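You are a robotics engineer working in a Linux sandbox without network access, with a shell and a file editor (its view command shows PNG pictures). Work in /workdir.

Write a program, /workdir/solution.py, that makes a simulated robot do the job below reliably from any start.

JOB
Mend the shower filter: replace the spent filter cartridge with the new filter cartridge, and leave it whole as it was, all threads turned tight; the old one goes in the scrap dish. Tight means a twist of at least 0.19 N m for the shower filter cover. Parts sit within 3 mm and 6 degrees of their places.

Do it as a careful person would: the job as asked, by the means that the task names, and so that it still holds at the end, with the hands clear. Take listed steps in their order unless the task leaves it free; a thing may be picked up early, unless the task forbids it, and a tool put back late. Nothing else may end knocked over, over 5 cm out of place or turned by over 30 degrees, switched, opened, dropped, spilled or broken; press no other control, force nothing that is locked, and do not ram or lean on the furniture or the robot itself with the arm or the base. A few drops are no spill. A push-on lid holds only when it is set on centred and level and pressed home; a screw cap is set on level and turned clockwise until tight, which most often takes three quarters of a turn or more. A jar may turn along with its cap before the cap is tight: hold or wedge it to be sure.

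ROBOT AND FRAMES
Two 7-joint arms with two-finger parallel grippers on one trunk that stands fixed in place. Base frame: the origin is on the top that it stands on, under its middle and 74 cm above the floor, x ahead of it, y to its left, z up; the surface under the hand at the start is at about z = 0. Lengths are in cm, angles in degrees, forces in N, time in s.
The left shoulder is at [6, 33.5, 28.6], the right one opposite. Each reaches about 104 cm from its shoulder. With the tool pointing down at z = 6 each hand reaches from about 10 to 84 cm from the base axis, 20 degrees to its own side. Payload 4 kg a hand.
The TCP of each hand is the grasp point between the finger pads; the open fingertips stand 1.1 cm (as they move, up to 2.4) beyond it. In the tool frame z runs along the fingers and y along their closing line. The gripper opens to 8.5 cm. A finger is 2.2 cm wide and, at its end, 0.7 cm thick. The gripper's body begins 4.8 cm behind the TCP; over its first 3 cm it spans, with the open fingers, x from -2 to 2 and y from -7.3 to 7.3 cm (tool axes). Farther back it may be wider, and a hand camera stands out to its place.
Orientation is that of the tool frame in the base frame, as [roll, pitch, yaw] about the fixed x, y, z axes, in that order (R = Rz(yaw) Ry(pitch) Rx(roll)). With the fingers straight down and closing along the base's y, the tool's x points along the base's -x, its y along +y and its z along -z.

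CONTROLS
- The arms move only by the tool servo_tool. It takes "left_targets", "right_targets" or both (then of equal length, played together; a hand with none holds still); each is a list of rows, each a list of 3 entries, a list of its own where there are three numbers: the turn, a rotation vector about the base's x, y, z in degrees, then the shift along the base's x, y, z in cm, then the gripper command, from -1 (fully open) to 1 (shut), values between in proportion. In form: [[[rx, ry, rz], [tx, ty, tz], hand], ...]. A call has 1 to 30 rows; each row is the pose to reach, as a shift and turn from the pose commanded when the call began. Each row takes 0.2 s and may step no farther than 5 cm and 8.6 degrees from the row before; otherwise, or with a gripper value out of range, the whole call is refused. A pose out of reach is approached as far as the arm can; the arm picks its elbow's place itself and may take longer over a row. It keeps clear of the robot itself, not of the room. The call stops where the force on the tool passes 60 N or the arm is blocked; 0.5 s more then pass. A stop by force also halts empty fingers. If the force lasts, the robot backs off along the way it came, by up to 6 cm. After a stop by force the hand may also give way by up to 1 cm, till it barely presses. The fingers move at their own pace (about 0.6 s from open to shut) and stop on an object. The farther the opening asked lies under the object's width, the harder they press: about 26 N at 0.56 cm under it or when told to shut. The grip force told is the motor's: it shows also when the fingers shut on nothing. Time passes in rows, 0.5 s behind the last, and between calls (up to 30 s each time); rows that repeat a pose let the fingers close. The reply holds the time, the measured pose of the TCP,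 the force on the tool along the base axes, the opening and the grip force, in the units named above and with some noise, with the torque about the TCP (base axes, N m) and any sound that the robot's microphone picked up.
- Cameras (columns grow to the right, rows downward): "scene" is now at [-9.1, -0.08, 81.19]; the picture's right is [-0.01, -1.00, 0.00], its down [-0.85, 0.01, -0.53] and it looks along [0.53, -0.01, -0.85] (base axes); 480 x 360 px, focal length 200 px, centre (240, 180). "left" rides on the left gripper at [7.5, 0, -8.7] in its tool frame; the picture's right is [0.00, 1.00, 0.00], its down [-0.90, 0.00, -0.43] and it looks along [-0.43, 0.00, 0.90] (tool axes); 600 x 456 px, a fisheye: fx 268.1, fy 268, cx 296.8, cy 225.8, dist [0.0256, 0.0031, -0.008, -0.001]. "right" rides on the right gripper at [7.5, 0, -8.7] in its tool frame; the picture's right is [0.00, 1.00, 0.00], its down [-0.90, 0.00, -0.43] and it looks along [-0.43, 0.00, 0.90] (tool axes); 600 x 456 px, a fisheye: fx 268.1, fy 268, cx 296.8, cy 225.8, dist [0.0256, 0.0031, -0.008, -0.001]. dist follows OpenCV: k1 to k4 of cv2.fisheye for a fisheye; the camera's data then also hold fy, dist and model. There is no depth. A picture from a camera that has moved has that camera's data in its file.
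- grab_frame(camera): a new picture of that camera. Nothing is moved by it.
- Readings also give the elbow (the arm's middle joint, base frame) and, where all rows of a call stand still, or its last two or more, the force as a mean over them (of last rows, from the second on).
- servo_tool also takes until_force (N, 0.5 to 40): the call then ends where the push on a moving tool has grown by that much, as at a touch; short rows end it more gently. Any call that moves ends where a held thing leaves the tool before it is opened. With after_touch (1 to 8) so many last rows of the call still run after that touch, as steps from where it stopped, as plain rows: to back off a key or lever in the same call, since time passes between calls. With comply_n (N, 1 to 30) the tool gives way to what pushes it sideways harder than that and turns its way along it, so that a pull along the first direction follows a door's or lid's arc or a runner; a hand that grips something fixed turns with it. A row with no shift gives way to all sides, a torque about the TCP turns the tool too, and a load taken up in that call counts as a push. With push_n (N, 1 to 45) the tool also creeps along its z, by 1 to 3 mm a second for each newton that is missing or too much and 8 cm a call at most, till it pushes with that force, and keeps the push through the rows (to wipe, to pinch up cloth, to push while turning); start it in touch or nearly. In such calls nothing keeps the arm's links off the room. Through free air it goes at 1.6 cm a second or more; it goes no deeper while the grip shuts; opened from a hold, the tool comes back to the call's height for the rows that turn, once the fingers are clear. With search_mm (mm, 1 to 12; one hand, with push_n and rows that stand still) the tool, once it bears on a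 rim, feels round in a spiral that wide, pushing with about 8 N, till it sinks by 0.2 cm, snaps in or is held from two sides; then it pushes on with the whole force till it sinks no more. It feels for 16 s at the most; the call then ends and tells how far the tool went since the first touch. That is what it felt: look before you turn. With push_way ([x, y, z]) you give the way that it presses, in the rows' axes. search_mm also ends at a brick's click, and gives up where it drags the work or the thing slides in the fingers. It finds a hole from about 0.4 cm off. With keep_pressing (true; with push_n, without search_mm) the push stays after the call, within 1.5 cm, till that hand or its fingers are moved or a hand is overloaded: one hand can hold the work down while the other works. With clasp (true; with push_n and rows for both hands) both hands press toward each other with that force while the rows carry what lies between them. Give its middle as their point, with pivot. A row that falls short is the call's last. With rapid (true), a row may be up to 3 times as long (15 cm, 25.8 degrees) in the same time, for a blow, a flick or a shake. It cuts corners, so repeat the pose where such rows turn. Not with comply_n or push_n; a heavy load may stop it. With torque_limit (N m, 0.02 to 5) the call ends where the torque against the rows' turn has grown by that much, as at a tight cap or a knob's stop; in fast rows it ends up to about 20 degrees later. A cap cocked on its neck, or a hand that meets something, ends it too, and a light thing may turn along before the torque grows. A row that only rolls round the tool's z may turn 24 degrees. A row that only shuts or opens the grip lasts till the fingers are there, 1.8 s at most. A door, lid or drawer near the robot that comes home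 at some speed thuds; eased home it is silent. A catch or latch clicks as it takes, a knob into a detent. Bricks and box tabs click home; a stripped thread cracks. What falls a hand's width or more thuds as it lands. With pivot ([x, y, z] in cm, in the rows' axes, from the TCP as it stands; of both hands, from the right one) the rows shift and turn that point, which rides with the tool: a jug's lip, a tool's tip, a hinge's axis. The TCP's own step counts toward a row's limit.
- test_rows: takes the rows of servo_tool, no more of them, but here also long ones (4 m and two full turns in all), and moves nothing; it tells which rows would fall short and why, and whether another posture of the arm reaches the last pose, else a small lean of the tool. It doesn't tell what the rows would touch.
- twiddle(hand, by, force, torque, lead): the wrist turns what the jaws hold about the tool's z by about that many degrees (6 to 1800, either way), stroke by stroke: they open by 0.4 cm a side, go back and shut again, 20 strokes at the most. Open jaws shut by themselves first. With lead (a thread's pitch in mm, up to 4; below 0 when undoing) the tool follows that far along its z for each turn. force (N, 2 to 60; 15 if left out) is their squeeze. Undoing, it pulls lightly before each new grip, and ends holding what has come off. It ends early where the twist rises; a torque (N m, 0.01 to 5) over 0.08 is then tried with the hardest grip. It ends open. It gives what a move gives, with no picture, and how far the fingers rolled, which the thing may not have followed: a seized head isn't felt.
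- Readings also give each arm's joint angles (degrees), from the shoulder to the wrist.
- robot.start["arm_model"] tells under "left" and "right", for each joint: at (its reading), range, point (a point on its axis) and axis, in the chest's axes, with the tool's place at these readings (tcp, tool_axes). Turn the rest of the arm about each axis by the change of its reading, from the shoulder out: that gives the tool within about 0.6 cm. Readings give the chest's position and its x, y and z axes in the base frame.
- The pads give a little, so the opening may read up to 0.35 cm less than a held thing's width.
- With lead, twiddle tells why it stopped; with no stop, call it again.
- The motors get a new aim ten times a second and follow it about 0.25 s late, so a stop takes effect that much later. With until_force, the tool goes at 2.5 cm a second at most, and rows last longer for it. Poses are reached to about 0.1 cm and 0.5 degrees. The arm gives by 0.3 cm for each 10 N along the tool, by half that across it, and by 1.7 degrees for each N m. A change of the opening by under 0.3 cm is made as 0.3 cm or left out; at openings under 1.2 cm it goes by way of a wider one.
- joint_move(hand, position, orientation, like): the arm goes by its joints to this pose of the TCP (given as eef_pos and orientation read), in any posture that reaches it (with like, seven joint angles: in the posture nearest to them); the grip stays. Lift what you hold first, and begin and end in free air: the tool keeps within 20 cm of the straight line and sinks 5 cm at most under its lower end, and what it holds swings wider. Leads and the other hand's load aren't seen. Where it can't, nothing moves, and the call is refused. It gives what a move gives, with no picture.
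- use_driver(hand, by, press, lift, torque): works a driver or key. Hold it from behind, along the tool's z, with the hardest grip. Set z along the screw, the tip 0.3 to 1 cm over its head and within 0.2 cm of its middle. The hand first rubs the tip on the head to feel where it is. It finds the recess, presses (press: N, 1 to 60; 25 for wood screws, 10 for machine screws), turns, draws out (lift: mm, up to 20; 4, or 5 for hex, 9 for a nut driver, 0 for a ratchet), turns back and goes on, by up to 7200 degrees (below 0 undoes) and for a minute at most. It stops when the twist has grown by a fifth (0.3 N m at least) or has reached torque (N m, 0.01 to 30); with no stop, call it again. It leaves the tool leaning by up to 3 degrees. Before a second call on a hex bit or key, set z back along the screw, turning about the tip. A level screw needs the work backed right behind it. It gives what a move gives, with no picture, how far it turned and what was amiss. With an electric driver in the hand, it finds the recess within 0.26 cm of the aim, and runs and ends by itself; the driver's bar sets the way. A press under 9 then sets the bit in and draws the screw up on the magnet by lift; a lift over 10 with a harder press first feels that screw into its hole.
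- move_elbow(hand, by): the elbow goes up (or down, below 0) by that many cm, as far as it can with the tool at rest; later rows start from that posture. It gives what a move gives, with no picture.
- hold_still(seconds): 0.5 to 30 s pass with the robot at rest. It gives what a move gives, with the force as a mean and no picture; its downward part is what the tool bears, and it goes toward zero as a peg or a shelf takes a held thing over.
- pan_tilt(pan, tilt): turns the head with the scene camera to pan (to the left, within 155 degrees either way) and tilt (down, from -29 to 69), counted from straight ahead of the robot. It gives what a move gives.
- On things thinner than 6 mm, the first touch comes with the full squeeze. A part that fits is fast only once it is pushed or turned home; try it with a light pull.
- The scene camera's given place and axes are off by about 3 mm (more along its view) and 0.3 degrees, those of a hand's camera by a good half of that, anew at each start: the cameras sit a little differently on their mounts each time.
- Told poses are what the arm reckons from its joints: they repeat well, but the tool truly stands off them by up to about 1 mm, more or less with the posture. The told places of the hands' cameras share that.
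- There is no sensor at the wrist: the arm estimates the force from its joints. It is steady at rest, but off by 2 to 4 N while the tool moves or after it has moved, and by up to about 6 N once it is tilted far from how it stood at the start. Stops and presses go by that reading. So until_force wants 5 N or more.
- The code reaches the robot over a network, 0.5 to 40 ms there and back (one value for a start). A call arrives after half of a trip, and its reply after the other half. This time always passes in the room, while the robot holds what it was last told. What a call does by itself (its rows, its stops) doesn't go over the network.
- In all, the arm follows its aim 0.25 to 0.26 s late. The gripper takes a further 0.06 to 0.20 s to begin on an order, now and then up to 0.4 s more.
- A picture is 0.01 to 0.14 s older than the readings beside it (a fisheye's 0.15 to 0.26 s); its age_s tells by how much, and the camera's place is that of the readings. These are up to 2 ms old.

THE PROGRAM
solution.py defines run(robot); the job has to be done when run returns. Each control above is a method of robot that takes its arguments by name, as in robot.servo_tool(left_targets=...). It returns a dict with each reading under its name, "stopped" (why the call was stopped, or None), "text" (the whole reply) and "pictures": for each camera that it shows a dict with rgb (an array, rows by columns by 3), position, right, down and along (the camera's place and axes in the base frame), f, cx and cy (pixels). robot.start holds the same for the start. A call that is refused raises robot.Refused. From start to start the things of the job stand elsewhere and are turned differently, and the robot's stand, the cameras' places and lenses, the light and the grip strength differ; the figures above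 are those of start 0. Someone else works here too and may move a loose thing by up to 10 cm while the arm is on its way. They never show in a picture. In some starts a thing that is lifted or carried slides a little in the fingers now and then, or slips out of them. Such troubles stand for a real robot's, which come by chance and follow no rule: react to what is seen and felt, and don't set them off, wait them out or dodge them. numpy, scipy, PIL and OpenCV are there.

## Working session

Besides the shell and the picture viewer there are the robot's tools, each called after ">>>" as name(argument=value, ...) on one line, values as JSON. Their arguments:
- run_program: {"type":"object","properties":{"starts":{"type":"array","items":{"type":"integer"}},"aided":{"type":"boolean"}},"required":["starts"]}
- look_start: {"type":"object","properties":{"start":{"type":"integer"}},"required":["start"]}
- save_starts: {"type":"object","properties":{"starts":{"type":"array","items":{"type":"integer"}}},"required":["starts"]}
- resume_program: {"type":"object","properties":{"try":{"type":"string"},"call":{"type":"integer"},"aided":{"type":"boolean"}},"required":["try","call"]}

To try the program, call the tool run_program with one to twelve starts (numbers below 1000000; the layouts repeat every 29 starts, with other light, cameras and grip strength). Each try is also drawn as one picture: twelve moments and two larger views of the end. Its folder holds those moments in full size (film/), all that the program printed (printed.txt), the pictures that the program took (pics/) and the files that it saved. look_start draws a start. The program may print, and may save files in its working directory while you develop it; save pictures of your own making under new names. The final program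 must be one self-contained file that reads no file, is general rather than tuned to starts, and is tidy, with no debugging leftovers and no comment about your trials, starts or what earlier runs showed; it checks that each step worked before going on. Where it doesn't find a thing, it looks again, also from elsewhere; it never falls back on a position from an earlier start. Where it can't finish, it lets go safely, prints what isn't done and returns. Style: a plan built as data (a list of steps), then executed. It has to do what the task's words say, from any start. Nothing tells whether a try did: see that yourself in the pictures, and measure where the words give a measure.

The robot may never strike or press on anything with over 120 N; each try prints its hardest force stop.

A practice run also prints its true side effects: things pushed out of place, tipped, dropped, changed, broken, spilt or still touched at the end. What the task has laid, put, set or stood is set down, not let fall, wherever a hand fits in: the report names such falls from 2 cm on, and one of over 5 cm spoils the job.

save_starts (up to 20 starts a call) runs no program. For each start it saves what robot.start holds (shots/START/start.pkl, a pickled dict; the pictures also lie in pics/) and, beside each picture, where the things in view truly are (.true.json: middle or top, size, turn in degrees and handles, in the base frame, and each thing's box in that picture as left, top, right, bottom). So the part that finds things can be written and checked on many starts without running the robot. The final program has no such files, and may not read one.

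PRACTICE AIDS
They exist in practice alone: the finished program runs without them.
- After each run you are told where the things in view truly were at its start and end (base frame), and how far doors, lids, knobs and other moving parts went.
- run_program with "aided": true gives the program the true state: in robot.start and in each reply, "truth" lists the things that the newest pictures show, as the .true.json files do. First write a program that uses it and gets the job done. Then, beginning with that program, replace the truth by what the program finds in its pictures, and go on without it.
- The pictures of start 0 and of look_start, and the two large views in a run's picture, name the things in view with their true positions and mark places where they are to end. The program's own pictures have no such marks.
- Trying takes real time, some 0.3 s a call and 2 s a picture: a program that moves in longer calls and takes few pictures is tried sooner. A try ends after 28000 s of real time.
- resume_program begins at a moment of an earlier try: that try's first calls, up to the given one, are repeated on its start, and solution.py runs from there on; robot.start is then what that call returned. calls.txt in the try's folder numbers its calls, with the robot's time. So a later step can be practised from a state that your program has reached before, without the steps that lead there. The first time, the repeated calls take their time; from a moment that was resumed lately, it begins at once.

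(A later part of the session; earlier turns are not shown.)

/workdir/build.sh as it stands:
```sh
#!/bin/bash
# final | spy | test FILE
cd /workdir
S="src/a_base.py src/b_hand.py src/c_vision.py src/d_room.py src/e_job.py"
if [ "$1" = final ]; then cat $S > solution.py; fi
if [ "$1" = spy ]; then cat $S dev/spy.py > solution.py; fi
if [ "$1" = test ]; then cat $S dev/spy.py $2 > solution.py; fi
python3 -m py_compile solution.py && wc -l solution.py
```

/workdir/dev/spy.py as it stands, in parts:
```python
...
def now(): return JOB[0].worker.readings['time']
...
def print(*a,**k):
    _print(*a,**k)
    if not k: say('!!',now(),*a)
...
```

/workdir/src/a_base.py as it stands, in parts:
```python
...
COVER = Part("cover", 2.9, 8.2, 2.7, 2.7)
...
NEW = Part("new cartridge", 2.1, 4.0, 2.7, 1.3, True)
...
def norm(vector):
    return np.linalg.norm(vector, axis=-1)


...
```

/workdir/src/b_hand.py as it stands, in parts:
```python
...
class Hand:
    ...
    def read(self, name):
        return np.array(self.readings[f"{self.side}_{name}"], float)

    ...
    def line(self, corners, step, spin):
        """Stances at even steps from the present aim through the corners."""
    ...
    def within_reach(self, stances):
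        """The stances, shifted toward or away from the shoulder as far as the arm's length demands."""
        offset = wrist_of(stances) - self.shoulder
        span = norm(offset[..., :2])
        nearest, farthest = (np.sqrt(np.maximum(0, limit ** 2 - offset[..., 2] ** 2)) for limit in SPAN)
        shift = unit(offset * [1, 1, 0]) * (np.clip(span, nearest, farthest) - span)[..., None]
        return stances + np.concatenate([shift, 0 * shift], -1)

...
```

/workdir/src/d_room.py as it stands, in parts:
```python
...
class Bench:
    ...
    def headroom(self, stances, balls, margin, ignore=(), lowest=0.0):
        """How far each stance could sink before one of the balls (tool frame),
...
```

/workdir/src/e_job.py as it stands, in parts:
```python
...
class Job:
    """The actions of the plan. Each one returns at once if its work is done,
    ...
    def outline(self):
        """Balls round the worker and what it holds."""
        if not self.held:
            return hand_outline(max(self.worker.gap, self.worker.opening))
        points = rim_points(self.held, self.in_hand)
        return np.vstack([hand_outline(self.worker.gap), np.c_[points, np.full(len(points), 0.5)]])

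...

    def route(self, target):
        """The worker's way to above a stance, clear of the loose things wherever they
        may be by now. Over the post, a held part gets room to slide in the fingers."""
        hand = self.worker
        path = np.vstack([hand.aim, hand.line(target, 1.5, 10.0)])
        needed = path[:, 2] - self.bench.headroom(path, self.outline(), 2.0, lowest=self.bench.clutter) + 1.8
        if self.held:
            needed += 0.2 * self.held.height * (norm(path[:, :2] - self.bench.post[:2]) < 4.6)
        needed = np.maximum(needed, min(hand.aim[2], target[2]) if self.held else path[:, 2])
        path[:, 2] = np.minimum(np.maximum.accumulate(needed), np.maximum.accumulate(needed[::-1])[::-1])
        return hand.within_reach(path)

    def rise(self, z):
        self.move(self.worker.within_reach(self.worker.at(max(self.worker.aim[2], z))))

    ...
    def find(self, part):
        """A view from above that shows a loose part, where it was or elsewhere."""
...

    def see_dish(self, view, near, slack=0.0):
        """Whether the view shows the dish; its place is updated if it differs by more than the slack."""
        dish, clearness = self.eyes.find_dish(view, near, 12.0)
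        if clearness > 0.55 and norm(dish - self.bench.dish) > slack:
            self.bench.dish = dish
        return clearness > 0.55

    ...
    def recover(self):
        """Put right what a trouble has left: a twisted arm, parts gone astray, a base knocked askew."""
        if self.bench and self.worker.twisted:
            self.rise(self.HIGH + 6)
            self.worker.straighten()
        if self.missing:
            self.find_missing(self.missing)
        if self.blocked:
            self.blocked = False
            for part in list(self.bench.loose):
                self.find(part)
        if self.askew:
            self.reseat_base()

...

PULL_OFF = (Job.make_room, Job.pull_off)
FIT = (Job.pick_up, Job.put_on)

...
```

```bash
cd /workdir; for s in 9 25 26; do echo "=== $s"; awk '/== fit the new/,0' runs/052_start$s/trace.txt | grep -E "DROP|!!|go<|MOVED|plan_grasp|find_loose<(search|sight)" | cut -c1-260 | head -34; done
```

```text
=== 9
   350.1 #28 find_loose<sight new cartridge n1 [38.22 13.31  2.39] tilt 14 dir 44 s 0.77 err [-0.08  0.01 -0.01] tilt 15
   354.8 #29 find_loose<sight new cartridge n2 [38.21 13.34  2.34] tilt 15 dir 40 s 0.84 err [-0.09  0.04 -0.06] tilt 15
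!! DROP new cartridge travel [ 42.43   6.9   15.87 -44.54 -19.2   -4.51]
   368.5 #31 go<grip right ok True p [42.39  6.86 15.88] F [-0.8 -1.8  0.2] J [  56.   48.   -0.   64.   15.   82. -104.]  ['heard: thud']
!! 370.5 fit the new cartridge: the new cartridge slipped out of the fingers
   375.9 #32 find_loose<search new cartridge n1 [72.05 -2.64  2.1 ] tilt 90 dir 3 s 0.77 err [ 0.05 -0.14  0.  ] tilt 90
   380.0 #33 find_loose<search new cartridge n2 [72.01 -2.58  2.1 ] tilt 90 dir 4 s 0.78 err [ 0.01 -0.08  0.  ] tilt 90
   382.5 #34 find_loose<sight new cartridge n1 [72.01 -2.56  2.1 ] tilt 90 dir 5 s 0.78 err [ 0.01 -0.06  0.  ] tilt 90
   382.5 #34 plan_grasp<grasp new cartridge [ 71.63  -2.6    3.15   4.88   1.7  -19.93] cost 3.2
   382.5 #34 plan_grasp<grasp new cartridge [ 71.63  -2.6    3.15   4.88   1.7  -19.93] cost 3.2
   387.4 #35 find_loose<sight new cartridge n2 [72.   -2.58  2.1 ] tilt 90 dir 5 s 0.78 err [-0.   -0.08  0.  ] tilt 90
   411.6 #38 find_loose<sight new cartridge n1 [39.91  3.39  3.  ] tilt 90 dir 151 s 0.75 err [ 0.01 -0.11  0.  ] tilt 90
   414.4 #39 find_loose<sight new cartridge n1 [39.9   3.45  3.  ] tilt 90 dir -29 s 0.77 err [ 0.   -0.05  0.  ] tilt 90
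   418.3 #40 find_loose<sight new cartridge n2 [39.89  3.46  3.  ] tilt 90 dir 151 s 0.79 err [-0.01 -0.04  0.  ] tilt 90
   437.1 #42 go<move right ok False p [35.23  6.83 15.09] F [0.1 0.2 0. ] J [ -1.  79. -64.  71.   1.  78.  88.] stopped in row 15 (right hand): the arm was blocked (upper arm on something outside); the commanded pose is no ['the right upper arm leant on somet
!! 437.1 fit the new cartridge: the working hand was held up on its way
   439.7 #42 go<move right ok True p [ 47.75 -13.91  15.  ] F [-0.8 -1.6  0.1] J [ -7.  40. -50.  96.  35.  60.  80.]  ['hardest press of base, trunk or arm so far: 65 N', 'stops so far: 1']
   440.8 #42 go<move right ok True p [ 47.72 -13.84  15.02] F [-0.8 -1.4  0.6] J [ -6.  40. -50.  96.  35.  60.  80.]  ['hardest press of base, trunk or arm so far: 65 N', 'stops so far: 1']
   440.8 #43 find_loose<sight cover n1 [43.43 -9.78  5.  ] tilt 0 dir 0 s 0.82 err [-0.07  0.02  0.  ] tilt 0
   444.6 #43 go<move right ok True p [ 64.73 -28.44  15.01] F [-1.3 -0.2  1.8] J [-17.  54. -48.  66.  38.  75. 107.]  ['hardest press of base, trunk or arm so far: 65 N', 'stops so far: 1']
   445.8 #43 go<move right ok True p [ 64.72 -28.46  15.  ] F [-1.4 -0.6  1.8] J [-17.  54. -48.  66.  38.  75. 107.]  ['hardest press of base, trunk or arm so far: 65 N', 'stops so far: 1']
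   445.8 #44 find_loose<sight seal n1 [ 60.56 -24.09   1.35] tilt 0 dir 0 s 0.83 err [-0.04  0.11 -0.05] tilt 0
   447.6 #44 go<move right ok True p [ 71.39 -32.45  15.  ] F [-0.9 -0.3  1.1] J [-14.  62. -46.  46.  39.  84. 118.]  ['hardest press of base, trunk or arm so far: 65 N', 'stops so far: 1']
   448.8 #44 go<move right ok True p [ 71.38 -32.45  15.04] F [-1.3 -0.2  1.4] J [-14.  62. -46.  46.  39.  84. 118.]  ['hardest press of base, trunk or arm so far: 65 N', 'stops so far: 1']
   448.8 #45 find_loose<sight sediment screen n1 [ 67.19 -28.17   1.35] tilt 0 dir 0 s 0.86 err [-0.01  0.03 -0.05] tilt 0
   454.8 #45 go<move right ok True p [30.35 11.44 14.97] F [-2.1 -0.4 -0.2] J [ 35.  44. -47.  86.  34.  64.  47.]  ['hardest press of base, trunk or arm so far: 65 N', 'stops so far: 1']
   455.9 #45 go<move right ok True p [30.35 11.42 15.02] F [-2.4 -0.3 -0.2] J [ 35.  44. -47.  86.  34.  64.  47.]  ['hardest press of base, trunk or arm so far: 65 N', 'stops so far: 1']
   455.9 #46 find_loose<sight spent cartridge n1 [26.08 15.76  3.3 ] tilt 0 dir 0 s 0.83 err [-0.02  0.06  0.  ] tilt 0
   460.7 #46 go<move right ok False p [34.22  7.68 14.91] F [ 0.4 -1.  -1.7] J [ -1.  80. -68.  73.   6.  76. 102.] stopped in row 12 (right hand): the arm was blocked (upper arm on something outside); the commanded pose is no ['the right upper arm leant on so
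!! 460.7 fit the new cartridge: the working hand was held up on its way
   463.4 #46 go<move right ok True p [ 48.6  -12.74  15.12] F [-0.5  0.  -0.6] J [ -6.  43. -54.  94.  38.  64.  93.]  ['hardest press of base, trunk or arm so far: 65 N', 'stops so far: 2']
   464.5 #46 go<move right ok True p [ 48.66 -12.69  15.02] F [ 0.   0.  -0.4] J [ -6.  43. -53.  93.  38.  63.  93.]  ['hardest press of base, trunk or arm so far: 65 N', 'stops so far: 2']
   464.5 #47 find_loose<sight cover n1 [43.45 -9.75  5.  ] tilt 0 dir 0 s 0.81 err [-0.05  0.05  0.  ] tilt 0
   468.5 #47 go<move right ok True p [ 64.85 -28.31  15.07] F [-2.2 -1.9  0.5] J [-16.  54. -48.  66.  38.  75. 107.]  ['hardest press of base, trunk or arm so far: 65 N', 'stops so far: 2']
=== 25
   452.9 #34 find_loose<sight new cartridge n1 [ 42.82 -10.95   2.9 ] tilt 0 dir 0 s 0.81 err [ 0.02 -0.15  0.  ] tilt 0
   456.6 #35 find_loose<sight new cartridge n2 [ 42.79 -10.96   2.9 ] tilt 0 dir 0 s 0.83 err [-0.01 -0.16  0.  ] tilt 0
!! DROP new cartridge travel [  42.89  -10.99   15.23 -164.66   -2.75   10.01]
   469.4 #37 go<grip left ok True p [ 42.79 -10.94  15.26] F [ 1.3  0.1 -0.6] J [ 33.  49. -26.  65.  10.  73. 110.]  ['heard: thud']
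   471.4 #37 go<grip left ok True p [ 42.79 -10.94  15.25] F [ 1.2  0.4 -0.7] J [ 33.  49. -26.  65.  10.  73. 110.]  ['heard: thud, thud']
!! 471.4 fit the new cartridge: the new cartridge slipped out of the fingers
   476.2 #38 find_loose<search new cartridge n1 [63.17 -0.6   2.1 ] tilt 90 dir 127 s 0.56 err [30.07 90.7  74.  ] tilt 90
   481.8 #39 find_loose<search new cartridge n2 [63.28 -0.5   2.1 ] tilt 90 dir 126 s 0.45 err [30.18 90.8  74.  ] tilt 90
   481.8 #39 find_loose<search new cartridge n1 [23.61 10.27  2.1 ] tilt 90 dir 33 s 0.51 err [ -9.49 101.57  74.  ] tilt 90
   486.9 #40 find_loose<search new cartridge n2 [24.66  8.4   2.1 ] tilt 90 dir 27 s 0.44 err [-8.44 99.7  74.  ] tilt 90
   490.5 #41 find_loose<search new cartridge n1 [25.4   6.43  2.1 ] tilt 90 dir 39 s 0.51 err [-7.7  97.73 74.  ] tilt 90
   494.3 #42 find_loose<search new cartridge n2 [25.97  5.68  2.1 ] tilt 90 dir 41 s 0.43 err [-7.13 96.98 74.  ] tilt 90
   494.3 #42 find_loose<search new cartridge n1 [ 26.64 -12.31   3.  ] tilt 90 dir 92 s 0.47 err [-6.46 78.99 74.9 ] tilt 90
   497.8 #43 find_loose<search new cartridge n2 [ 26.8  -12.26   3.  ] tilt 90 dir 90 s 0.45 err [-6.3  79.04 74.9 ] tilt 90
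   503.2 #44 find_loose<search new cartridge n1 [66.19  2.97  2.1 ] tilt 90 dir 140 s 0.46 err [33.09 94.27 74.  ] tilt 90
   509.0 #45 find_loose<search new cartridge n2 [65.73  2.99  2.1 ] tilt 90 dir 133 s 0.27 err [32.63 94.29 74.  ] tilt 90
   509.0 #45 find_loose<search new cartridge n1 [69.24 -8.12  3.8 ] tilt 78 dir 89 s 0.52 err [36.14 83.18 75.7 ] tilt 90
   512.9 #46 find_loose<search new cartridge n2 [68.42 -7.79  3.  ] tilt 90 dir 91 s 0.42 err [35.32 83.51 74.9 ] tilt 90
   517.6 #47 find_loose<search new cartridge n1 [ 58.98 -14.02   3.  ] tilt 90 dir 145 s 0.49 err [25.88 77.28 74.9 ] tilt 90
   521.2 #48 find_loose<search new cartridge n2 [ 59.48 -13.2    3.  ] tilt 90 dir 150 s 0.32 err [26.38 78.1  74.9 ] tilt 90
   521.2 #48 find_loose<search new cartridge n1 [ 12.41 -19.33   3.  ] tilt 90 dir 75 s 0.39 err [-20.69  71.97  74.9 ] tilt 90
   525.7 #49 find_loose<search new cartridge n1 [ 23.55 -15.33   3.  ] tilt 90 dir -180 s 0.51 err [-9.55 75.97 74.9 ] tilt 90
   528.7 #50 find_loose<search new cartridge n2 [ 23.61 -15.35   3.  ] tilt 90 dir -180 s 0.43 err [-9.49 75.95 74.9 ] tilt 90
   528.7 #50 find_loose<search new cartridge n1 [46.74  0.75  2.48] tilt 69 dir 89 s 0.52 err [13.64 92.05 74.38] tilt 90
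   533.9 #51 find_loose<search new cartridge n2 [46.84  1.69  2.1 ] tilt 90 dir 122 s 0.38 err [13.74 92.99 74.  ] tilt 90
   539.2 #52 find_loose<search new cartridge n1 [41.65  2.91  2.1 ] tilt 90 dir 70 s 0.51 err [ 8.55 94.21 74.  ] tilt 90
   544.8 #53 find_loose<search new cartridge n2 [42.22  2.47  2.1 ] tilt 90 dir 77 s 0.47 err [ 9.12 93.77 74.  ] tilt 90
   544.8 #53 find_loose<search new cartridge n1 [53.82  0.95  2.1 ] tilt 90 dir 47 s 0.50 err [20.72 92.25 74.  ] tilt 90
   548.0 #54 find_loose<search new cartridge n2 [54.03  0.69  2.1 ] tilt 90 dir 50 s 0.45 err [20.93 91.99 74.  ] tilt 90
   553.3 #55 find_loose<search new cartridge n1 [31.14  4.74  2.1 ] tilt 90 dir 82 s 0.58 err [-1.96 96.04 74.  ] tilt 90
   558.4 #56 find_loose<search new cartridge n2 [32.32  4.62  2.1 ] tilt 90 dir 82 s 0.49 err [-0.78 95.92 74.  ] tilt 90
   558.4 #56 find_loose<search new cartridge n1 [38.63  3.46  2.1 ] tilt 90 dir 79 s 0.48 err [ 5.53 94.76 74.  ] tilt 90
   561.1 #57 find_loose<search new cartridge n2 [42.03  2.73  2.1 ] tilt 90 dir 81 s 0.51 err [ 8.93 94.03 74.  ] tilt 90
   566.0 #58 find_loose<search new cartridge n1 [ 28.43 -16.03   3.  ] tilt 90 dir -1 s 0.52 err [-4.67 75.27 74.9 ] tilt 90
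=== 26
   399.9 #37 find_loose<sight new cartridge n1 [48.45  1.87  2.9 ] tilt 0 dir 0 s 0.83 err [-0.05  0.07  0.  ] tilt 0
   405.5 #38 find_loose<sight new cartridge n2 [48.43  1.86  2.9 ] tilt 0 dir 0 s 0.81 err [-0.07  0.06  0.  ] tilt 0
!! DROP new cartridge travel [ 40.02  -4.5   15.61  44.69 -13.14  13.28]
   417.7 #40 go<grip left ok True p [40.05 -4.48 15.6 ] F [ 0.  -0.1 -0.8] J [ 61.  41.  42.  88. -46.  73. -50.]  ['heard: thud']
   419.8 #40 go<grip left ok True p [40.05 -4.48 15.59] F [ 0.   0.  -0.8] J [ 61.  41.  42.  88. -46.  73. -50.]  ['heard: thud']
!! 419.8 fit the new cartridge: the new cartridge slipped out of the fingers
   420.8 #40 go<move left ok True p [40.06 -4.5  17.03] F [ 1.8 -1.2 -0.3] J [ 62.  40.  43.  87. -46.  75. -51.]  ['heard: thud, thud']
   425.4 #41 find_loose<search new cartridge n1 [ 12.06 -35.53   2.1 ] tilt 90 dir 135 s 0.49 err [52.96 66.97 74.  ] tilt 90
   429.7 #42 find_loose<search new cartridge n2 [ 14.6 -33.1   2.1] tilt 90 dir 137 s 0.24 err [58.9 65.1 74. ] tilt 90
   429.7 #42 find_loose<search new cartridge n1 [ 33.9 -11.3   3. ] tilt 90 dir 128 s 0.48 err [78.2 86.9 74.9] tilt 90
   433.5 #43 find_loose<search new cartridge n2 [ 33.45 -12.09   3.  ] tilt 90 dir 136 s 0.46 err [77.75 86.11 74.9 ] tilt 90
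   438.1 #44 find_loose<search new cartridge n1 [68.1   3.24  1.99] tilt 90 dir 106 s 0.70 err [112.4  101.44  73.89] tilt 90
   442.1 #45 find_loose<search new cartridge n2 [68.01  3.22  2.1 ] tilt 90 dir 106 s 0.36 err [112.31 101.42  74.  ] tilt 90
   442.1 #45 find_loose<search new cartridge n1 [68.1   3.24  1.99] tilt 90 dir 106 s 0.70 err [112.4  101.44  73.89] tilt 90
   444.7 #46 find_loose<search new cartridge n2 [67.99  3.18  2.1 ] tilt 90 dir 106 s 0.36 err [112.29 101.38  74.  ] tilt 90
   448.4 #47 find_loose<search new cartridge n1 [58.24 26.1   3.52] tilt 77 dir 134 s 0.52 err [102.54 124.3   75.42] tilt 90
   453.9 #48 find_loose<search new cartridge n2 [55.79 23.5   3.  ] tilt 90 dir 135 s 0.42 err [100.09 121.7   74.9 ] tilt 90
   453.9 #48 find_loose<search new cartridge n1 [ 26.16 -23.88   2.1 ] tilt 90 dir 138 s 0.45 err [70.46 74.32 74.  ] tilt 90
   460.0 #49 find_loose<search new cartridge n1 [ 45.29 -35.09   2.86] tilt 74 dir -46 s 0.53 err [89.59 63.11 74.76] tilt 90
   465.5 #50 find_loose<search new cartridge n2 [ 45.01 -35.98   2.1 ] tilt 90 dir 146 s 0.25 err [89.31 62.22 74.  ] tilt 90
   465.5 #50 find_loose<search new cartridge n1 [33.06 -2.68  3.  ] tilt 90 dir 72 s 0.47 err [77.36 95.52 74.9 ] tilt 90
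   470.1 #51 find_loose<search new cartridge n2 [30.19 -1.9   3.  ] tilt 90 dir 73 s 0.38 err [74.49 96.3  74.9 ] tilt 90
   473.5 #52 find_loose<search new cartridge n1 [30.78 -7.73  3.  ] tilt 90 dir 137 s 0.52 err [75.08 90.47 74.9 ] tilt 90
   476.9 #53 find_loose<search new cartridge n2 [30.02 -8.56  3.  ] tilt 90 dir 136 s 0.46 err [74.32 89.64 74.9 ] tilt 90
   476.9 #53 find_loose<search new cartridge n1 [27.51 -5.66  5.86] tilt 77 dir 135 s 0.50 err [71.81 92.54 77.76] tilt 90
   479.6 #54 find_loose<search new cartridge n2 [30.   -8.47  3.  ] tilt 90 dir 137 s 0.45 err [74.3  89.73 74.9 ] tilt 90
   483.3 #55 find_loose<search new cartridge n1 [27.93 -6.94  3.09] tilt 85 dir -167 s 0.60 err [72.23 91.26 74.99] tilt 90
   487.4 #56 find_loose<search new cartridge n2 [30.68 -7.92  3.  ] tilt 90 dir 8 s 0.41 err [74.98 90.28 74.9 ] tilt 90
   487.4 #56 find_loose<search new cartridge n1 [27.93 -6.94  3.09] tilt 85 dir -167 s 0.60 err [72.23 91.26 74.99] tilt 90
   490.1 #57 find_loose<search new cartridge n2 [30.68 -7.93  3.  ] tilt 90 dir 8 s 0.40 err [74.98 90.27 74.9 ] tilt 90
   495.1 #58 find_loose<search new cartridge n1 [40.79 -9.59  2.1 ] tilt 90 dir 137 s 0.43 err [85.09 88.61 74.  ] tilt 90
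   498.6 #59 find_loose<search new cartridge n1 [ 60.23 -20.46   2.4 ] tilt 68 dir -47 s 0.51 err [104.53  77.74  74.3 ] tilt 90
   503.4 #60 find_loose<search new cartridge n2 [ 58.26 -22.69   2.35] tilt 70 dir -44 s 0.31 err [102.56  75.51  74.25] tilt 90
   503.4 #60 find_loose<search new cartridge n1 [ 60.23 -20.47   2.39] tilt 68 dir -47 s 0.51 err [104.53  77.73  74.29] tilt 90
```

```bash
cd /workdir && python3 - <<'E'
import glob,re
n=0
for f in sorted(glob.glob('runs/*/trace.txt')):
    txt=open(f).read(); L=txt.split('\n')
    if 'DROP' in txt or 'TW' in txt or 'err [' not in txt: continue
    n+=1
    for i,l in enumerate(L):
        if 'slipped' in l:
            name=l.split(': the ')[1].split(' slipped')[0]
            nxt=[x for x in L[i:i+40] if name in x and 'find_loose<' in x and 'err' in x and float(x.split(' s ')[1][:4])>0.55]
            prev=[x for x in L[max(0,i-4):i] if '<' in x][-1:]
            print(f.split('/')[1],l[3:9],name,'|',l.split(':')[0][9:30],'|',prev and prev[0].strip()[:42],'|',nxt and re.sub(r'.*n\d ','',nxt[0])[:44])
print(n)
E
```

```text
031_start14 214.0  seal | take the screen off a | 213.1 #33 go<move right ok False p [41.09  | [41.04 -3.98  1.35] tilt 0 dir 0 s 0.90 err 
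031_start14 354.8  seal | pull the spent cartri | 353.5 #59 feel_down<set_down True over 0.7 | [41.09 -3.96  1.35] tilt 0 dir 0 s 0.91 err 
031_start14 600.3  cover | screw the cover on ti | 599.0 #101 go<move right ok False p [38.27 | [40.17 -9.12  5.  ] tilt 0 dir 0 s 0.79 err 
039_start70 405.1  cover | screw the cover on ti | 403.8 #48 go<move right ok False p [ 48.3  | [43.64 -7.36  5.  ] tilt 0 dir 0 s 0.80 err 
039_start80 155.3  seal | pull the seal off and | 154.2 #13 go<move left ok False p [55.59 - | [54.69 -8.6   1.35] tilt 0 dir 0 s 0.91 err 
039_start86 142.7  seal | pull the seal off and | 142.7 #12 stand_by<release_base right J [- | [ 49.57 -16.29   1.35] tilt 0 dir 0 s 0.88 e
042_start1012 277.0  new cartridge | fit the new cartridge | 275.8 #27 go<move left ok False p [42.94 - | [45.25 -0.73  2.9 ] tilt 0 dir 0 s 0.80 err 
044_start22 279.9  new cartridge | fit the new cartridge | 278.7 #26 go<move left ok False p [ 36.67  | [ 36.79 -17.84   2.9 ] tilt 0 dir 0 s 0.81 e
044_start22 389.7  seal | put the seal back | 388.8 #46 go<move left ok False p [ 49.3   | [ 50.31 -10.88   1.35] tilt 0 dir 0 s 0.92 e
044_start6 92.2 u cover | nscrew the cover and  | 90.9 #8 go<move right ok False p [20.09 19 | [ 26.15 -10.35   5.  ] tilt 0 dir 0 s 0.57 e
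044_start73 100.7  cover | unscrew the cover and | 99.4 #8 go<move right ok False p [25.02 23 | [30.88  6.23  5.  ] tilt 0 dir 0 s 0.57 err 
044_start73 438.5  cover | screw the cover on ti | 437.2 #50 go<move right ok False p [26.39  | [31.86 11.93  3.8 ] tilt 90 dir -40 s 0.57 e
050_start1017 434.4  cover | screw the cover on ti | 434.4 #48 go<grip left ok True p [29.64 -4 | [31.78 -3.44  5.  ] tilt 0 dir 0 s 0.72 err 
050_start22 158.2  seal | pull the seal off and | 157.1 #13 go<move left ok False p [53.49 - | [50.92 -9.74  1.35] tilt 0 dir 0 s 0.91 err 
050_start22 384.0  seal | put the seal back | 383.1 #42 go<move left ok False p [49.7  - | [50.57 -9.83  1.35] tilt 0 dir 0 s 0.90 err 
050_start70 89.0 u cover | nscrew the cover and  | 87.4 #8 go<move right ok False p [ 55.89 - | [30.72  3.09  5.  ] tilt 0 dir 0 s 0.72 err 
050_start70 168.4  seal | pull the seal off and | 166.5 #15 go<move right ok False p [43.45  | [45.03 -9.97  1.35] tilt 0 dir 0 s 0.89 err 
60
```

```bash
cd /workdir && python3 - <<'E'
def sub(p,a,b):
    s=open(p).read(); assert s.count(a)==1,(a,s.count(a)); open(p,'w').write(s.replace(a,b))
J='src/e_job.py'
s=open(J).read(); a=s.index('    def route(self, target):'); b=s.index('    def rise(self, z):')
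open(J,'w').write(s[:a]+'''    def route(self, target):
        """The worker's way to a stance, or to above it. The empty hand clears the loose
        things wherever they may be by now. A held part stays low, in case it slips, but
        gets room over the post to slide in the fingers."""
        hand, bench = self.worker, self.bench
        path = np.vstack([hand.aim, hand.line(target, 1.5, 10.0)])
        needed = path[:, 2] + 1.8 - bench.headroom(path, self.outline(), 2.0, lowest=0.0 if self.held else bench.clutter)
        if self.held:
            needed += 0.2 * self.held.height * (norm(path[:, :2] - bench.post[:2]) < 4.6)
        needed = np.maximum(needed, min(hand.aim[2], target[2]) if self.held else path[:, 2])
        path[:, 2] = np.minimum(np.maximum.accumulate(needed), np.maximum.accumulate(needed[::-1])[::-1])
        return hand.within_reach(path)

'''+s[b:])
sub(J,'''    def see_dish(self, view, near, slack=0.0):''','''    def look_round(self, part):
        """Before a part is carried, see where the tall ones stand that might be in its way."""
        for other in (NEW, COVER):
            if other is not part and other in self.bench.loose and not self.held:
                self.find(other)

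    def see_dish(self, view, near, slack=0.0):''')
sub(J,'''        if self.bench and self.worker.twisted:''','''        if self.bench and (self.worker.twisted or self.blocked):''')
sub(J,'''PULL_OFF = (Job.make_room, Job.pull_off)
FIT = (Job.pick_up, Job.put_on)''','''PULL_OFF = (Job.look_round, Job.make_room, Job.pull_off)
FIT = (Job.look_round, Job.pick_up, Job.put_on)''')
E
./build.sh test dev/t_drop.py; grep -n "def recover" -A16 src/e_job.py
```

```text
1768 solution.py
292:    def recover(self):
293-        """Put right what a trouble has left: a twisted arm, parts gone astray, a base knocked askew."""
294-        if self.bench and (self.worker.twisted or self.blocked):
295-            self.rise(self.HIGH + 6)
296-            self.worker.straighten()
297-        if self.missing:
298-            self.find_missing(self.missing)
299-        if self.blocked:
300-            self.blocked = False
301-            for part in list(self.bench.loose):
302-                self.find(part)
303-        if self.askew:
304-            self.reseat_base()
305-
306-    def find_missing(self, part):
307-        """Look for a part that went astray: it may have fallen onto the post."""
308-        bench = self.bench
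```

>>> run_program(starts=[9,25,26,17,12,27], aided=true)

```text
start 9: the program ran to its end; ended at 822 s after 568 calls; force stops 0; side effects: none; picture: runs/053_start9/film.png
truly, at the start (base frame, cm): new filter cartridge middle [38.3, 13.4, 2.4], turned 45.0 degrees; shower filter cover middle [55.8, -13.5, 6.8], turned 135.0 degrees; scrap top [25.7, 15.8, 1.3], turned 135.0 degrees; shower filter base middle [55.8, -13.5, 4.8], turned 135.0 degrees; shower filter leaflet middle [25.3, -21.4, 13.3], turned 136.0 degrees; shower filter work board middle [41.4, -2.5, 0.9], turned 135.0 degrees; scrap dish middle [25.7, 15.8, 2.2], turned 135.0 degrees
truly, at the end (base frame, cm): new filter cartridge middle [55.8, -13.6, 4.7], turned -138.0 degrees; shower filter cover middle [55.8, -13.5, 6.8], turned -162.0 degrees; spent filter cartridge middle [26.2, 15.8, 3.3], turned 169.0 degrees; scrap top [25.7, 15.7, 1.3], turned 135.0 degrees; scrap dish middle [25.7, 15.7, 2.2], turned 135.0 degrees; shower filter work board middle [41.4, -2.5, 0.9], turned 135.0 degrees; shower filter leaflet middle [25.3, -21.4, 13.3], turned 136.0 degrees
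pull the seal off and put it aside: the seal slipped out of the fingers
pull the spent cartridge off and put it in the dish: the spent cartridge slipped out of the fingers
fit the new cartridge: the new cartridge slipped out of the fingers
screw the cover on tight: the cover slipped out of the fingers
The filter has its new cartridge and is tight; the spent one is in the dish.

start 25: the program ran to its end; ended at 697 s after 492 calls; force stops 0; side effects: none; picture: runs/053_start25/film.png
truly, at the start (base frame, cm): new filter cartridge middle [42.7, -11.0, 2.9], turned 2.0 degrees; shower filter cover middle [26.0, -14.9, 6.8], turned 0.0 degrees; scrap top [68.0, -14.3, 1.3], turned 0.0 degrees; shower filter leaflet middle [45.6, 10.3, 13.3], turned -10.0 degrees; shower filter work board middle [44.0, -12.5, 0.9], turned 0.0 degrees; shower filter base middle [26.0, -14.9, 4.8], turned 0.0 degrees; scrap dish middle [68.0, -14.3, 2.2], turned 0.0 degrees
truly, at the end (base frame, cm): shower filter cover middle [26.2, -14.8, 6.8], turned -94.0 degrees; spent filter cartridge middle [68.2, -15.0, 3.3], turned -155.0 degrees; scrap top [68.2, -14.3, 1.3], turned 0.0 degrees; scrap dish middle [68.2, -14.3, 2.2], turned 0.0 degrees; shower filter leaflet middle [45.6, 10.3, 13.3], turned -10.0 degrees; shower filter work board middle [44.2, -12.4, 0.9], turned 0.0 degrees
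unscrew the cover and put it aside: the cover slipped out of the fingers
pull the seal off and put it aside: the seal slipped out of the fingers
pull the spent cartridge off and put it in the dish: the spent cartridge slipped out of the fingers
The filter has its new cartridge and is tight; the spent one is in the dish.

start 26: the program ran to its end; ended at 791 s after 523 calls; force stops 0; side effects: none; picture: runs/053_start26/film.png
truly, at the start (base frame, cm): new filter cartridge middle [48.6, 1.7, 2.9], turned -55.0 degrees; shower filter cover middle [32.5, -9.8, 6.8], turned 45.0 degrees; scrap top [61.7, 20.3, 1.3], turned 45.0 degrees; shower filter leaflet middle [27.0, 23.6, 13.3], turned 56.0 degrees; shower filter base middle [32.5, -9.8, 4.8], turned 45.0 degrees; shower filter work board middle [43.5, 4.6, 0.9], turned 45.0 degrees; scrap dish middle [61.7, 20.3, 2.2], turned 45.0 degrees
truly, at the end (base frame, cm): shower filter cover middle [32.3, -9.7, 6.8], turned -140.0 degrees; spent filter cartridge middle [61.6, 20.0, 3.3], turned 50.0 degrees; scrap top [61.6, 20.4, 1.3], turned 45.0 degrees; scrap dish middle [61.6, 20.4, 2.2], turned 45.0 degrees; shower filter leaflet middle [25.9, 24.8, 13.3], turned 54.0 degrees; shower filter work board middle [43.3, 4.7, 0.9], turned 45.0 degrees
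unscrew the cover and put it aside: the cover slipped out of the fingers
take the screen off and put it aside: the sediment screen slipped out of the fingers
screw the cover on tight: the cover slipped out of the fingers
The filter has its new cartridge and is tight; the spent one is in the dish.

start 17: the program ran to its end; ended at 649 s after 443 calls; force stops 0; side effects: none; picture: runs/053_start17/film.png
truly, at the start (base frame, cm): new filter cartridge middle [48.1, 2.4, 2.9], turned -102.0 degrees; shower filter cover middle [44.9, -24.0, 6.8], turned 90.0 degrees; scrap top [44.3, 18.0, 1.3], turned 90.0 degrees; scrap dish middle [44.3, 18.0, 2.2], turned 90.0 degrees; shower filter work board middle [42.5, -6.0, 0.9], turned 90.0 degrees; shower filter leaflet middle [17.4, -1.9, 13.3], turned 91.0 degrees; shower filter base middle [44.9, -24.0, 4.8], turned 90.0 degrees
truly, at the end (base frame, cm): new filter cartridge middle [45.0, -24.0, 4.7], turned -104.0 degrees; shower filter cover middle [45.0, -24.0, 6.8], turned 113.0 degrees; spent filter cartridge middle [45.7, 17.6, 3.3], turned 135.0 degrees; scrap top [44.4, 17.8, 1.3], turned 90.0 degrees; scrap dish middle [44.4, 17.8, 2.2], turned 90.0 degrees; shower filter leaflet middle [17.4, -1.9, 13.3], turned 91.0 degrees; shower filter work board middle [42.6, -6.0, 0.9], turned 90.0 degrees
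pull the seal off and put it aside: the seal slipped out of the fingers
pull the spent cartridge off and put it in the dish: the spent cartridge slipped out of the fingers
put the screen back: the sediment screen is not as it was seen before
The filter has its new cartridge and is tight; the spent one is in the dish.

start 12: the program ran to its end; ended at 629 s after 428 calls; force stops 0; side effects: none; picture: runs/053_start12/film.png
truly, at the start (base frame, cm): new filter cartridge middle [42.9, 0.7, 2.9], turned 15.0 degrees; shower filter cover middle [55.8, -13.5, 6.8], turned 135.0 degrees; scrap top [25.7, 15.8, 1.3], turned 135.0 degrees; shower filter leaflet middle [28.4, -26.4, 13.3], turned 143.0 degrees; shower filter base middle [55.8, -13.5, 4.8], turned 135.0 degrees; scrap dish middle [25.7, 15.8, 2.2], turned 135.0 degrees; shower filter work board middle [41.4, -2.5, 0.9], turned 135.0 degrees
truly, at the end (base frame, cm): new filter cartridge middle [56.0, -13.6, 4.7], turned 13.0 degrees; shower filter cover middle [56.0, -13.7, 6.8], turned -160.0 degrees; spent filter cartridge middle [25.7, 15.8, 3.3], turned -140.0 degrees; scrap top [25.9, 15.6, 1.3], turned 135.0 degrees; scrap dish middle [25.9, 15.6, 2.2], turned 135.0 degrees; shower filter work board middle [41.5, -2.6, 0.9], turned 135.0 degrees; shower filter leaflet middle [28.4, -26.4, 13.3], turned 143.0 degrees
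unscrew the cover and put it aside: the cover slipped out of the fingers
The filter has its new cartridge and is tight; the spent one is in the dish.

start 27: the program ran to its end; ended at 737 s after 524 calls; force stops 0; side effects: none; picture: runs/053_start27/film.png
truly, at the start (base frame, cm): new filter cartridge middle [21.9, -3.4, 2.9], turned -151.0 degrees; shower filter cover middle [25.1, 24.0, 6.8], turned -90.0 degrees; scrap top [25.7, -18.0, 1.3], turned -90.0 degrees; shower filter leaflet middle [52.8, 0.4, 13.3], turned -101.0 degrees; shower filter work board middle [27.5, 6.0, 0.9], turned -90.0 degrees; scrap dish middle [25.7, -18.0, 2.2], turned -90.0 degrees; shower filter base middle [25.1, 24.0, 4.8], turned -90.0 degrees
truly, at the end (base frame, cm): new filter cartridge middle [25.0, 24.1, 4.7], turned -46.0 degrees; shower filter cover middle [25.0, 24.1, 6.8], turned -52.0 degrees; spent filter cartridge middle [25.2, -18.2, 3.3], turned -1.0 degrees; scrap top [25.6, -17.9, 1.3], turned -90.0 degrees; scrap dish middle [25.6, -17.9, 2.2], turned -90.0 degrees
fit the new cartridge: the new cartridge slipped out of the fingers
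put the screen back: the sediment screen slipped out of the fingers
put the screen back: the sediment screen slid in the fingers
The filter has its new cartridge and is tight; the spent one is in the dish.
```

```bash
cd /workdir; grep -n -B16 -A2 "MOVED shower filter leaflet" runs/053_start26/trace.txt | cut -c1-240 | head -60; grep -c "leant\|hardest press" runs/05[03]_*/trace.txt
```

```text
46-   164.3 #19 find_loose<search cover n1 [51.39 17.66  4.6 ] tilt 137 dir 83 s 0.39 err [16.99  4.16  1.7 ] tilt 90
47-   170.9 #20 find_loose<search cover n2 [49.99 18.96  3.8 ] tilt 90 dir -175 s 0.25 err [15.59  5.46  0.9 ] tilt 90
48-   170.9 #20 find_loose<search cover n1 [50.24 16.93  5.3 ] tilt 89 dir 11 s 0.45 err [15.84  3.43  2.4 ] tilt 90
49-   176.8 #21 find_loose<search cover n2 [49.93 19.19  3.8 ] tilt 90 dir -170 s 0.26 err [15.53  5.69  0.9 ] tilt 90
50-   181.9 #22 find_dish<see_dish [62.07 21.02] 0.49 err [ 0.37  0.72 -2.2 ] tilt 0
51-   181.9 #22 find_loose<search cover n1 [ 19.73 -25.34   3.8 ] tilt 90 dir -46 s 0.28 err [-14.67 -38.84   0.9 ] tilt 90
52-   191.5 #23 find_dish<see_dish [61.71 20.43] 0.66 err [ 0.01  0.13 -2.2 ] tilt 0
53-   191.5 #23 find_loose<search cover n1 [36.81 16.94  3.7 ] tilt 137 dir 178 s 0.41 err [2.41 3.44 0.8 ] tilt 90
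54-   199.2 #24 find_loose<search cover n2 [34.29 13.58  2.9 ] tilt 90 dir -122 s 0.55 err [-0.11  0.08  0.  ] tilt 90
55-   202.1 #25 find_dish<see_dish [61.04 21.03] 0.33 err [-0.66  0.73 -2.2 ] tilt 0
56-   202.1 #25 find_loose<refresh new cartridge n1 [48.57  1.76  2.9 ] tilt 0 dir 0 s 0.78 err [-0.03  0.06  0.  ] tilt 0
57-   202.1 #25 find_loose<sight cover n1 [34.33 13.5   2.9 ] tilt 90 dir -122 s 0.54 err [-0.07  0.    0.  ] tilt 90
58-   202.1 #25 plan_grasp<grasp cover [  34.11   13.15    3.63 -122.24   25.37  -16.  ] cost 15.4
59-   202.1 #25 plan_grasp<grasp cover [  34.11   13.15    3.63 -122.24   25.37  -16.  ] cost 15.4
60-   208.2 #26 find_loose<sight cover n2 [34.31 13.51  2.9 ] tilt 90 dir -122 s 0.53 err [-0.09  0.01  0.  ] tilt 90
61-   217.7 #26 close_on<grasp cover gap 5.76 force 39 at [  34.1    13.1     3.58 -122.12   25.41  -15.95]
62:   MOVED shower filter leaflet [27.0, 23.6, 13.3] [25.9, 24.8, 13.3] 0
63-   217.7 #27 find_held<see_held cover free [-0.06 -0.    0.83] pitch 59 s 0.40 was [-0.04  0.    0.78] true (array([-0.08,  0.01,  0.8 ]), 90)
64-   219.3 #28 find_held<sits_well cover free [-0.06 -0.    0.82] pitch 59 s 0.45 was [-0.06 -0.    0.83] true (array([-0.07,  0.02,  0.8 ]), 90)
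runs/050_start1012/trace.txt:0
runs/050_start1017/trace.txt:0
runs/050_start1018/trace.txt:0
runs/050_start13/trace.txt:0
runs/050_start16/trace.txt:0
runs/050_start22/trace.txt:0
runs/050_start5/trace.txt:0
runs/050_start6/trace.txt:0
runs/050_start70/trace.txt:0
runs/050_start73/trace.txt:0
runs/050_start80/trace.txt:0
runs/050_start86/trace.txt:0
runs/053_start12/trace.txt:0
runs/053_start17/trace.txt:0
runs/053_start25/trace.txt:0
runs/053_start26/trace.txt:0
runs/053_start27/trace.txt:0
runs/053_start9/trace.txt:0
```

```bash
cd /workdir && ./build.sh final && cp solution.py dev/final_054.py && (python3 -m pyflakes solution.py 2>&1 | head); grep -n -i -E "truth|open\(|pickle|start [0-9]|trial|debug|TODO" solution.py; awk 'length>125{print FILENAME": "FNR": "length}' solution.py; python3 - <<'E'
import ast,re
s=open('solution.py').read(); t=ast.parse(s)
names=[n.name for n in ast.walk(t) if isinstance(n,ast.FunctionDef)]+[x.id for n in ast.walk(t) if isinstance(n,ast.Assign) for g in n.targets for x in ast.walk(g) if isinstance(x,ast.Name) and x.id.isupper()]
print('unused:',[n for n in set(names) if len(re.findall(r'\b'+n+r'\b',s))<2])
E
grep -n "#" solution.py | cut -c1-150
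```

```text
1670 solution.py
python3.13: No module named pyflakes
505:        trials = best[:, None] + width * np.asarray(spread) * random.normal(size=(len(best), 40 * len(spread), len(spread)))
506:        trials[:, 0] = best
507:        scores = score(trials.reshape(-1, len(spread))).reshape(len(best), -1)
508:        best = trials[np.arange(len(best)), scores.argmax(1)]
unused: []
122:# ---------------------------------------------------------------- the hands
124:WRIST = 31.0                # from the TCP to the wrist
125:SPAN = (27.5, 72.5)         # how near to the shoulder the wrist can be, and how far from it
343:# ---------------------------------------------------------------- the eyes
345:# Middle and spread of log(red / green), log(blue / green) and log(brightness).
369:# The corners of each turned shape from top to foot: radius, height over its
370:# middle, and the colour of the face that follows (None if it tells nothing).
380:# A loose part counts as seen from this match on, or DOUBT less where it is expected.
414:        hue -= colour_cast(hue) * np.clip((252 - rgb.min(2, keepdims=True)) / 25, 0, 1)     # glare has no tint
738:# ---------------------------------------------------------------- the bench
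748:        self.easel = self.place(0.0, 10.0), direction, 16.0     # its lower edge, and by how much it may be off
838:# ---------------------------------------------------------------- the job
848:    TWIST = 0.4     # N m; twice what counts as tight
857:        self.held = None        # the part in the worker's fingers
858:        self.in_hand = None     # its pose in the tool's axes
859:        self.mark = None        # where the camera saw it in a good grip; None in a poor one
860:        self.threaded = THREAD_ANGLE    # how far the cover is turned in
861:        self.missing = None     # a part that has to be found again
862:        self.askew = False      # whether the base seems to have been knocked out of its seat
863:        self.blocked = False    # whether the worker has met something that was not expected there
864:        self.wrong = []         # places where something else looked like the part sought
866:    # ---- moving about
954:    # ---- finding things
1159:    # ---- what the worker holds
1206:    # ---- taking and leaving loose parts
1379:    # ---- the cover's thread
1450:            hand.go(hand.shifted(0 * UP, -16), rest=0, pressing=True)   # the wrist springs back after a stop
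1462:            self.threaded = 4 * self.STROKE     # it is stuck somewhere, so undo more than the whole thread
1467:    # ---- pulling parts off the post
1558:    # ---- putting parts on the post
1587:            with suppress(Trouble):     # a part that slides now meets the post early
1625:# ---------------------------------------------------------------- the plan
```

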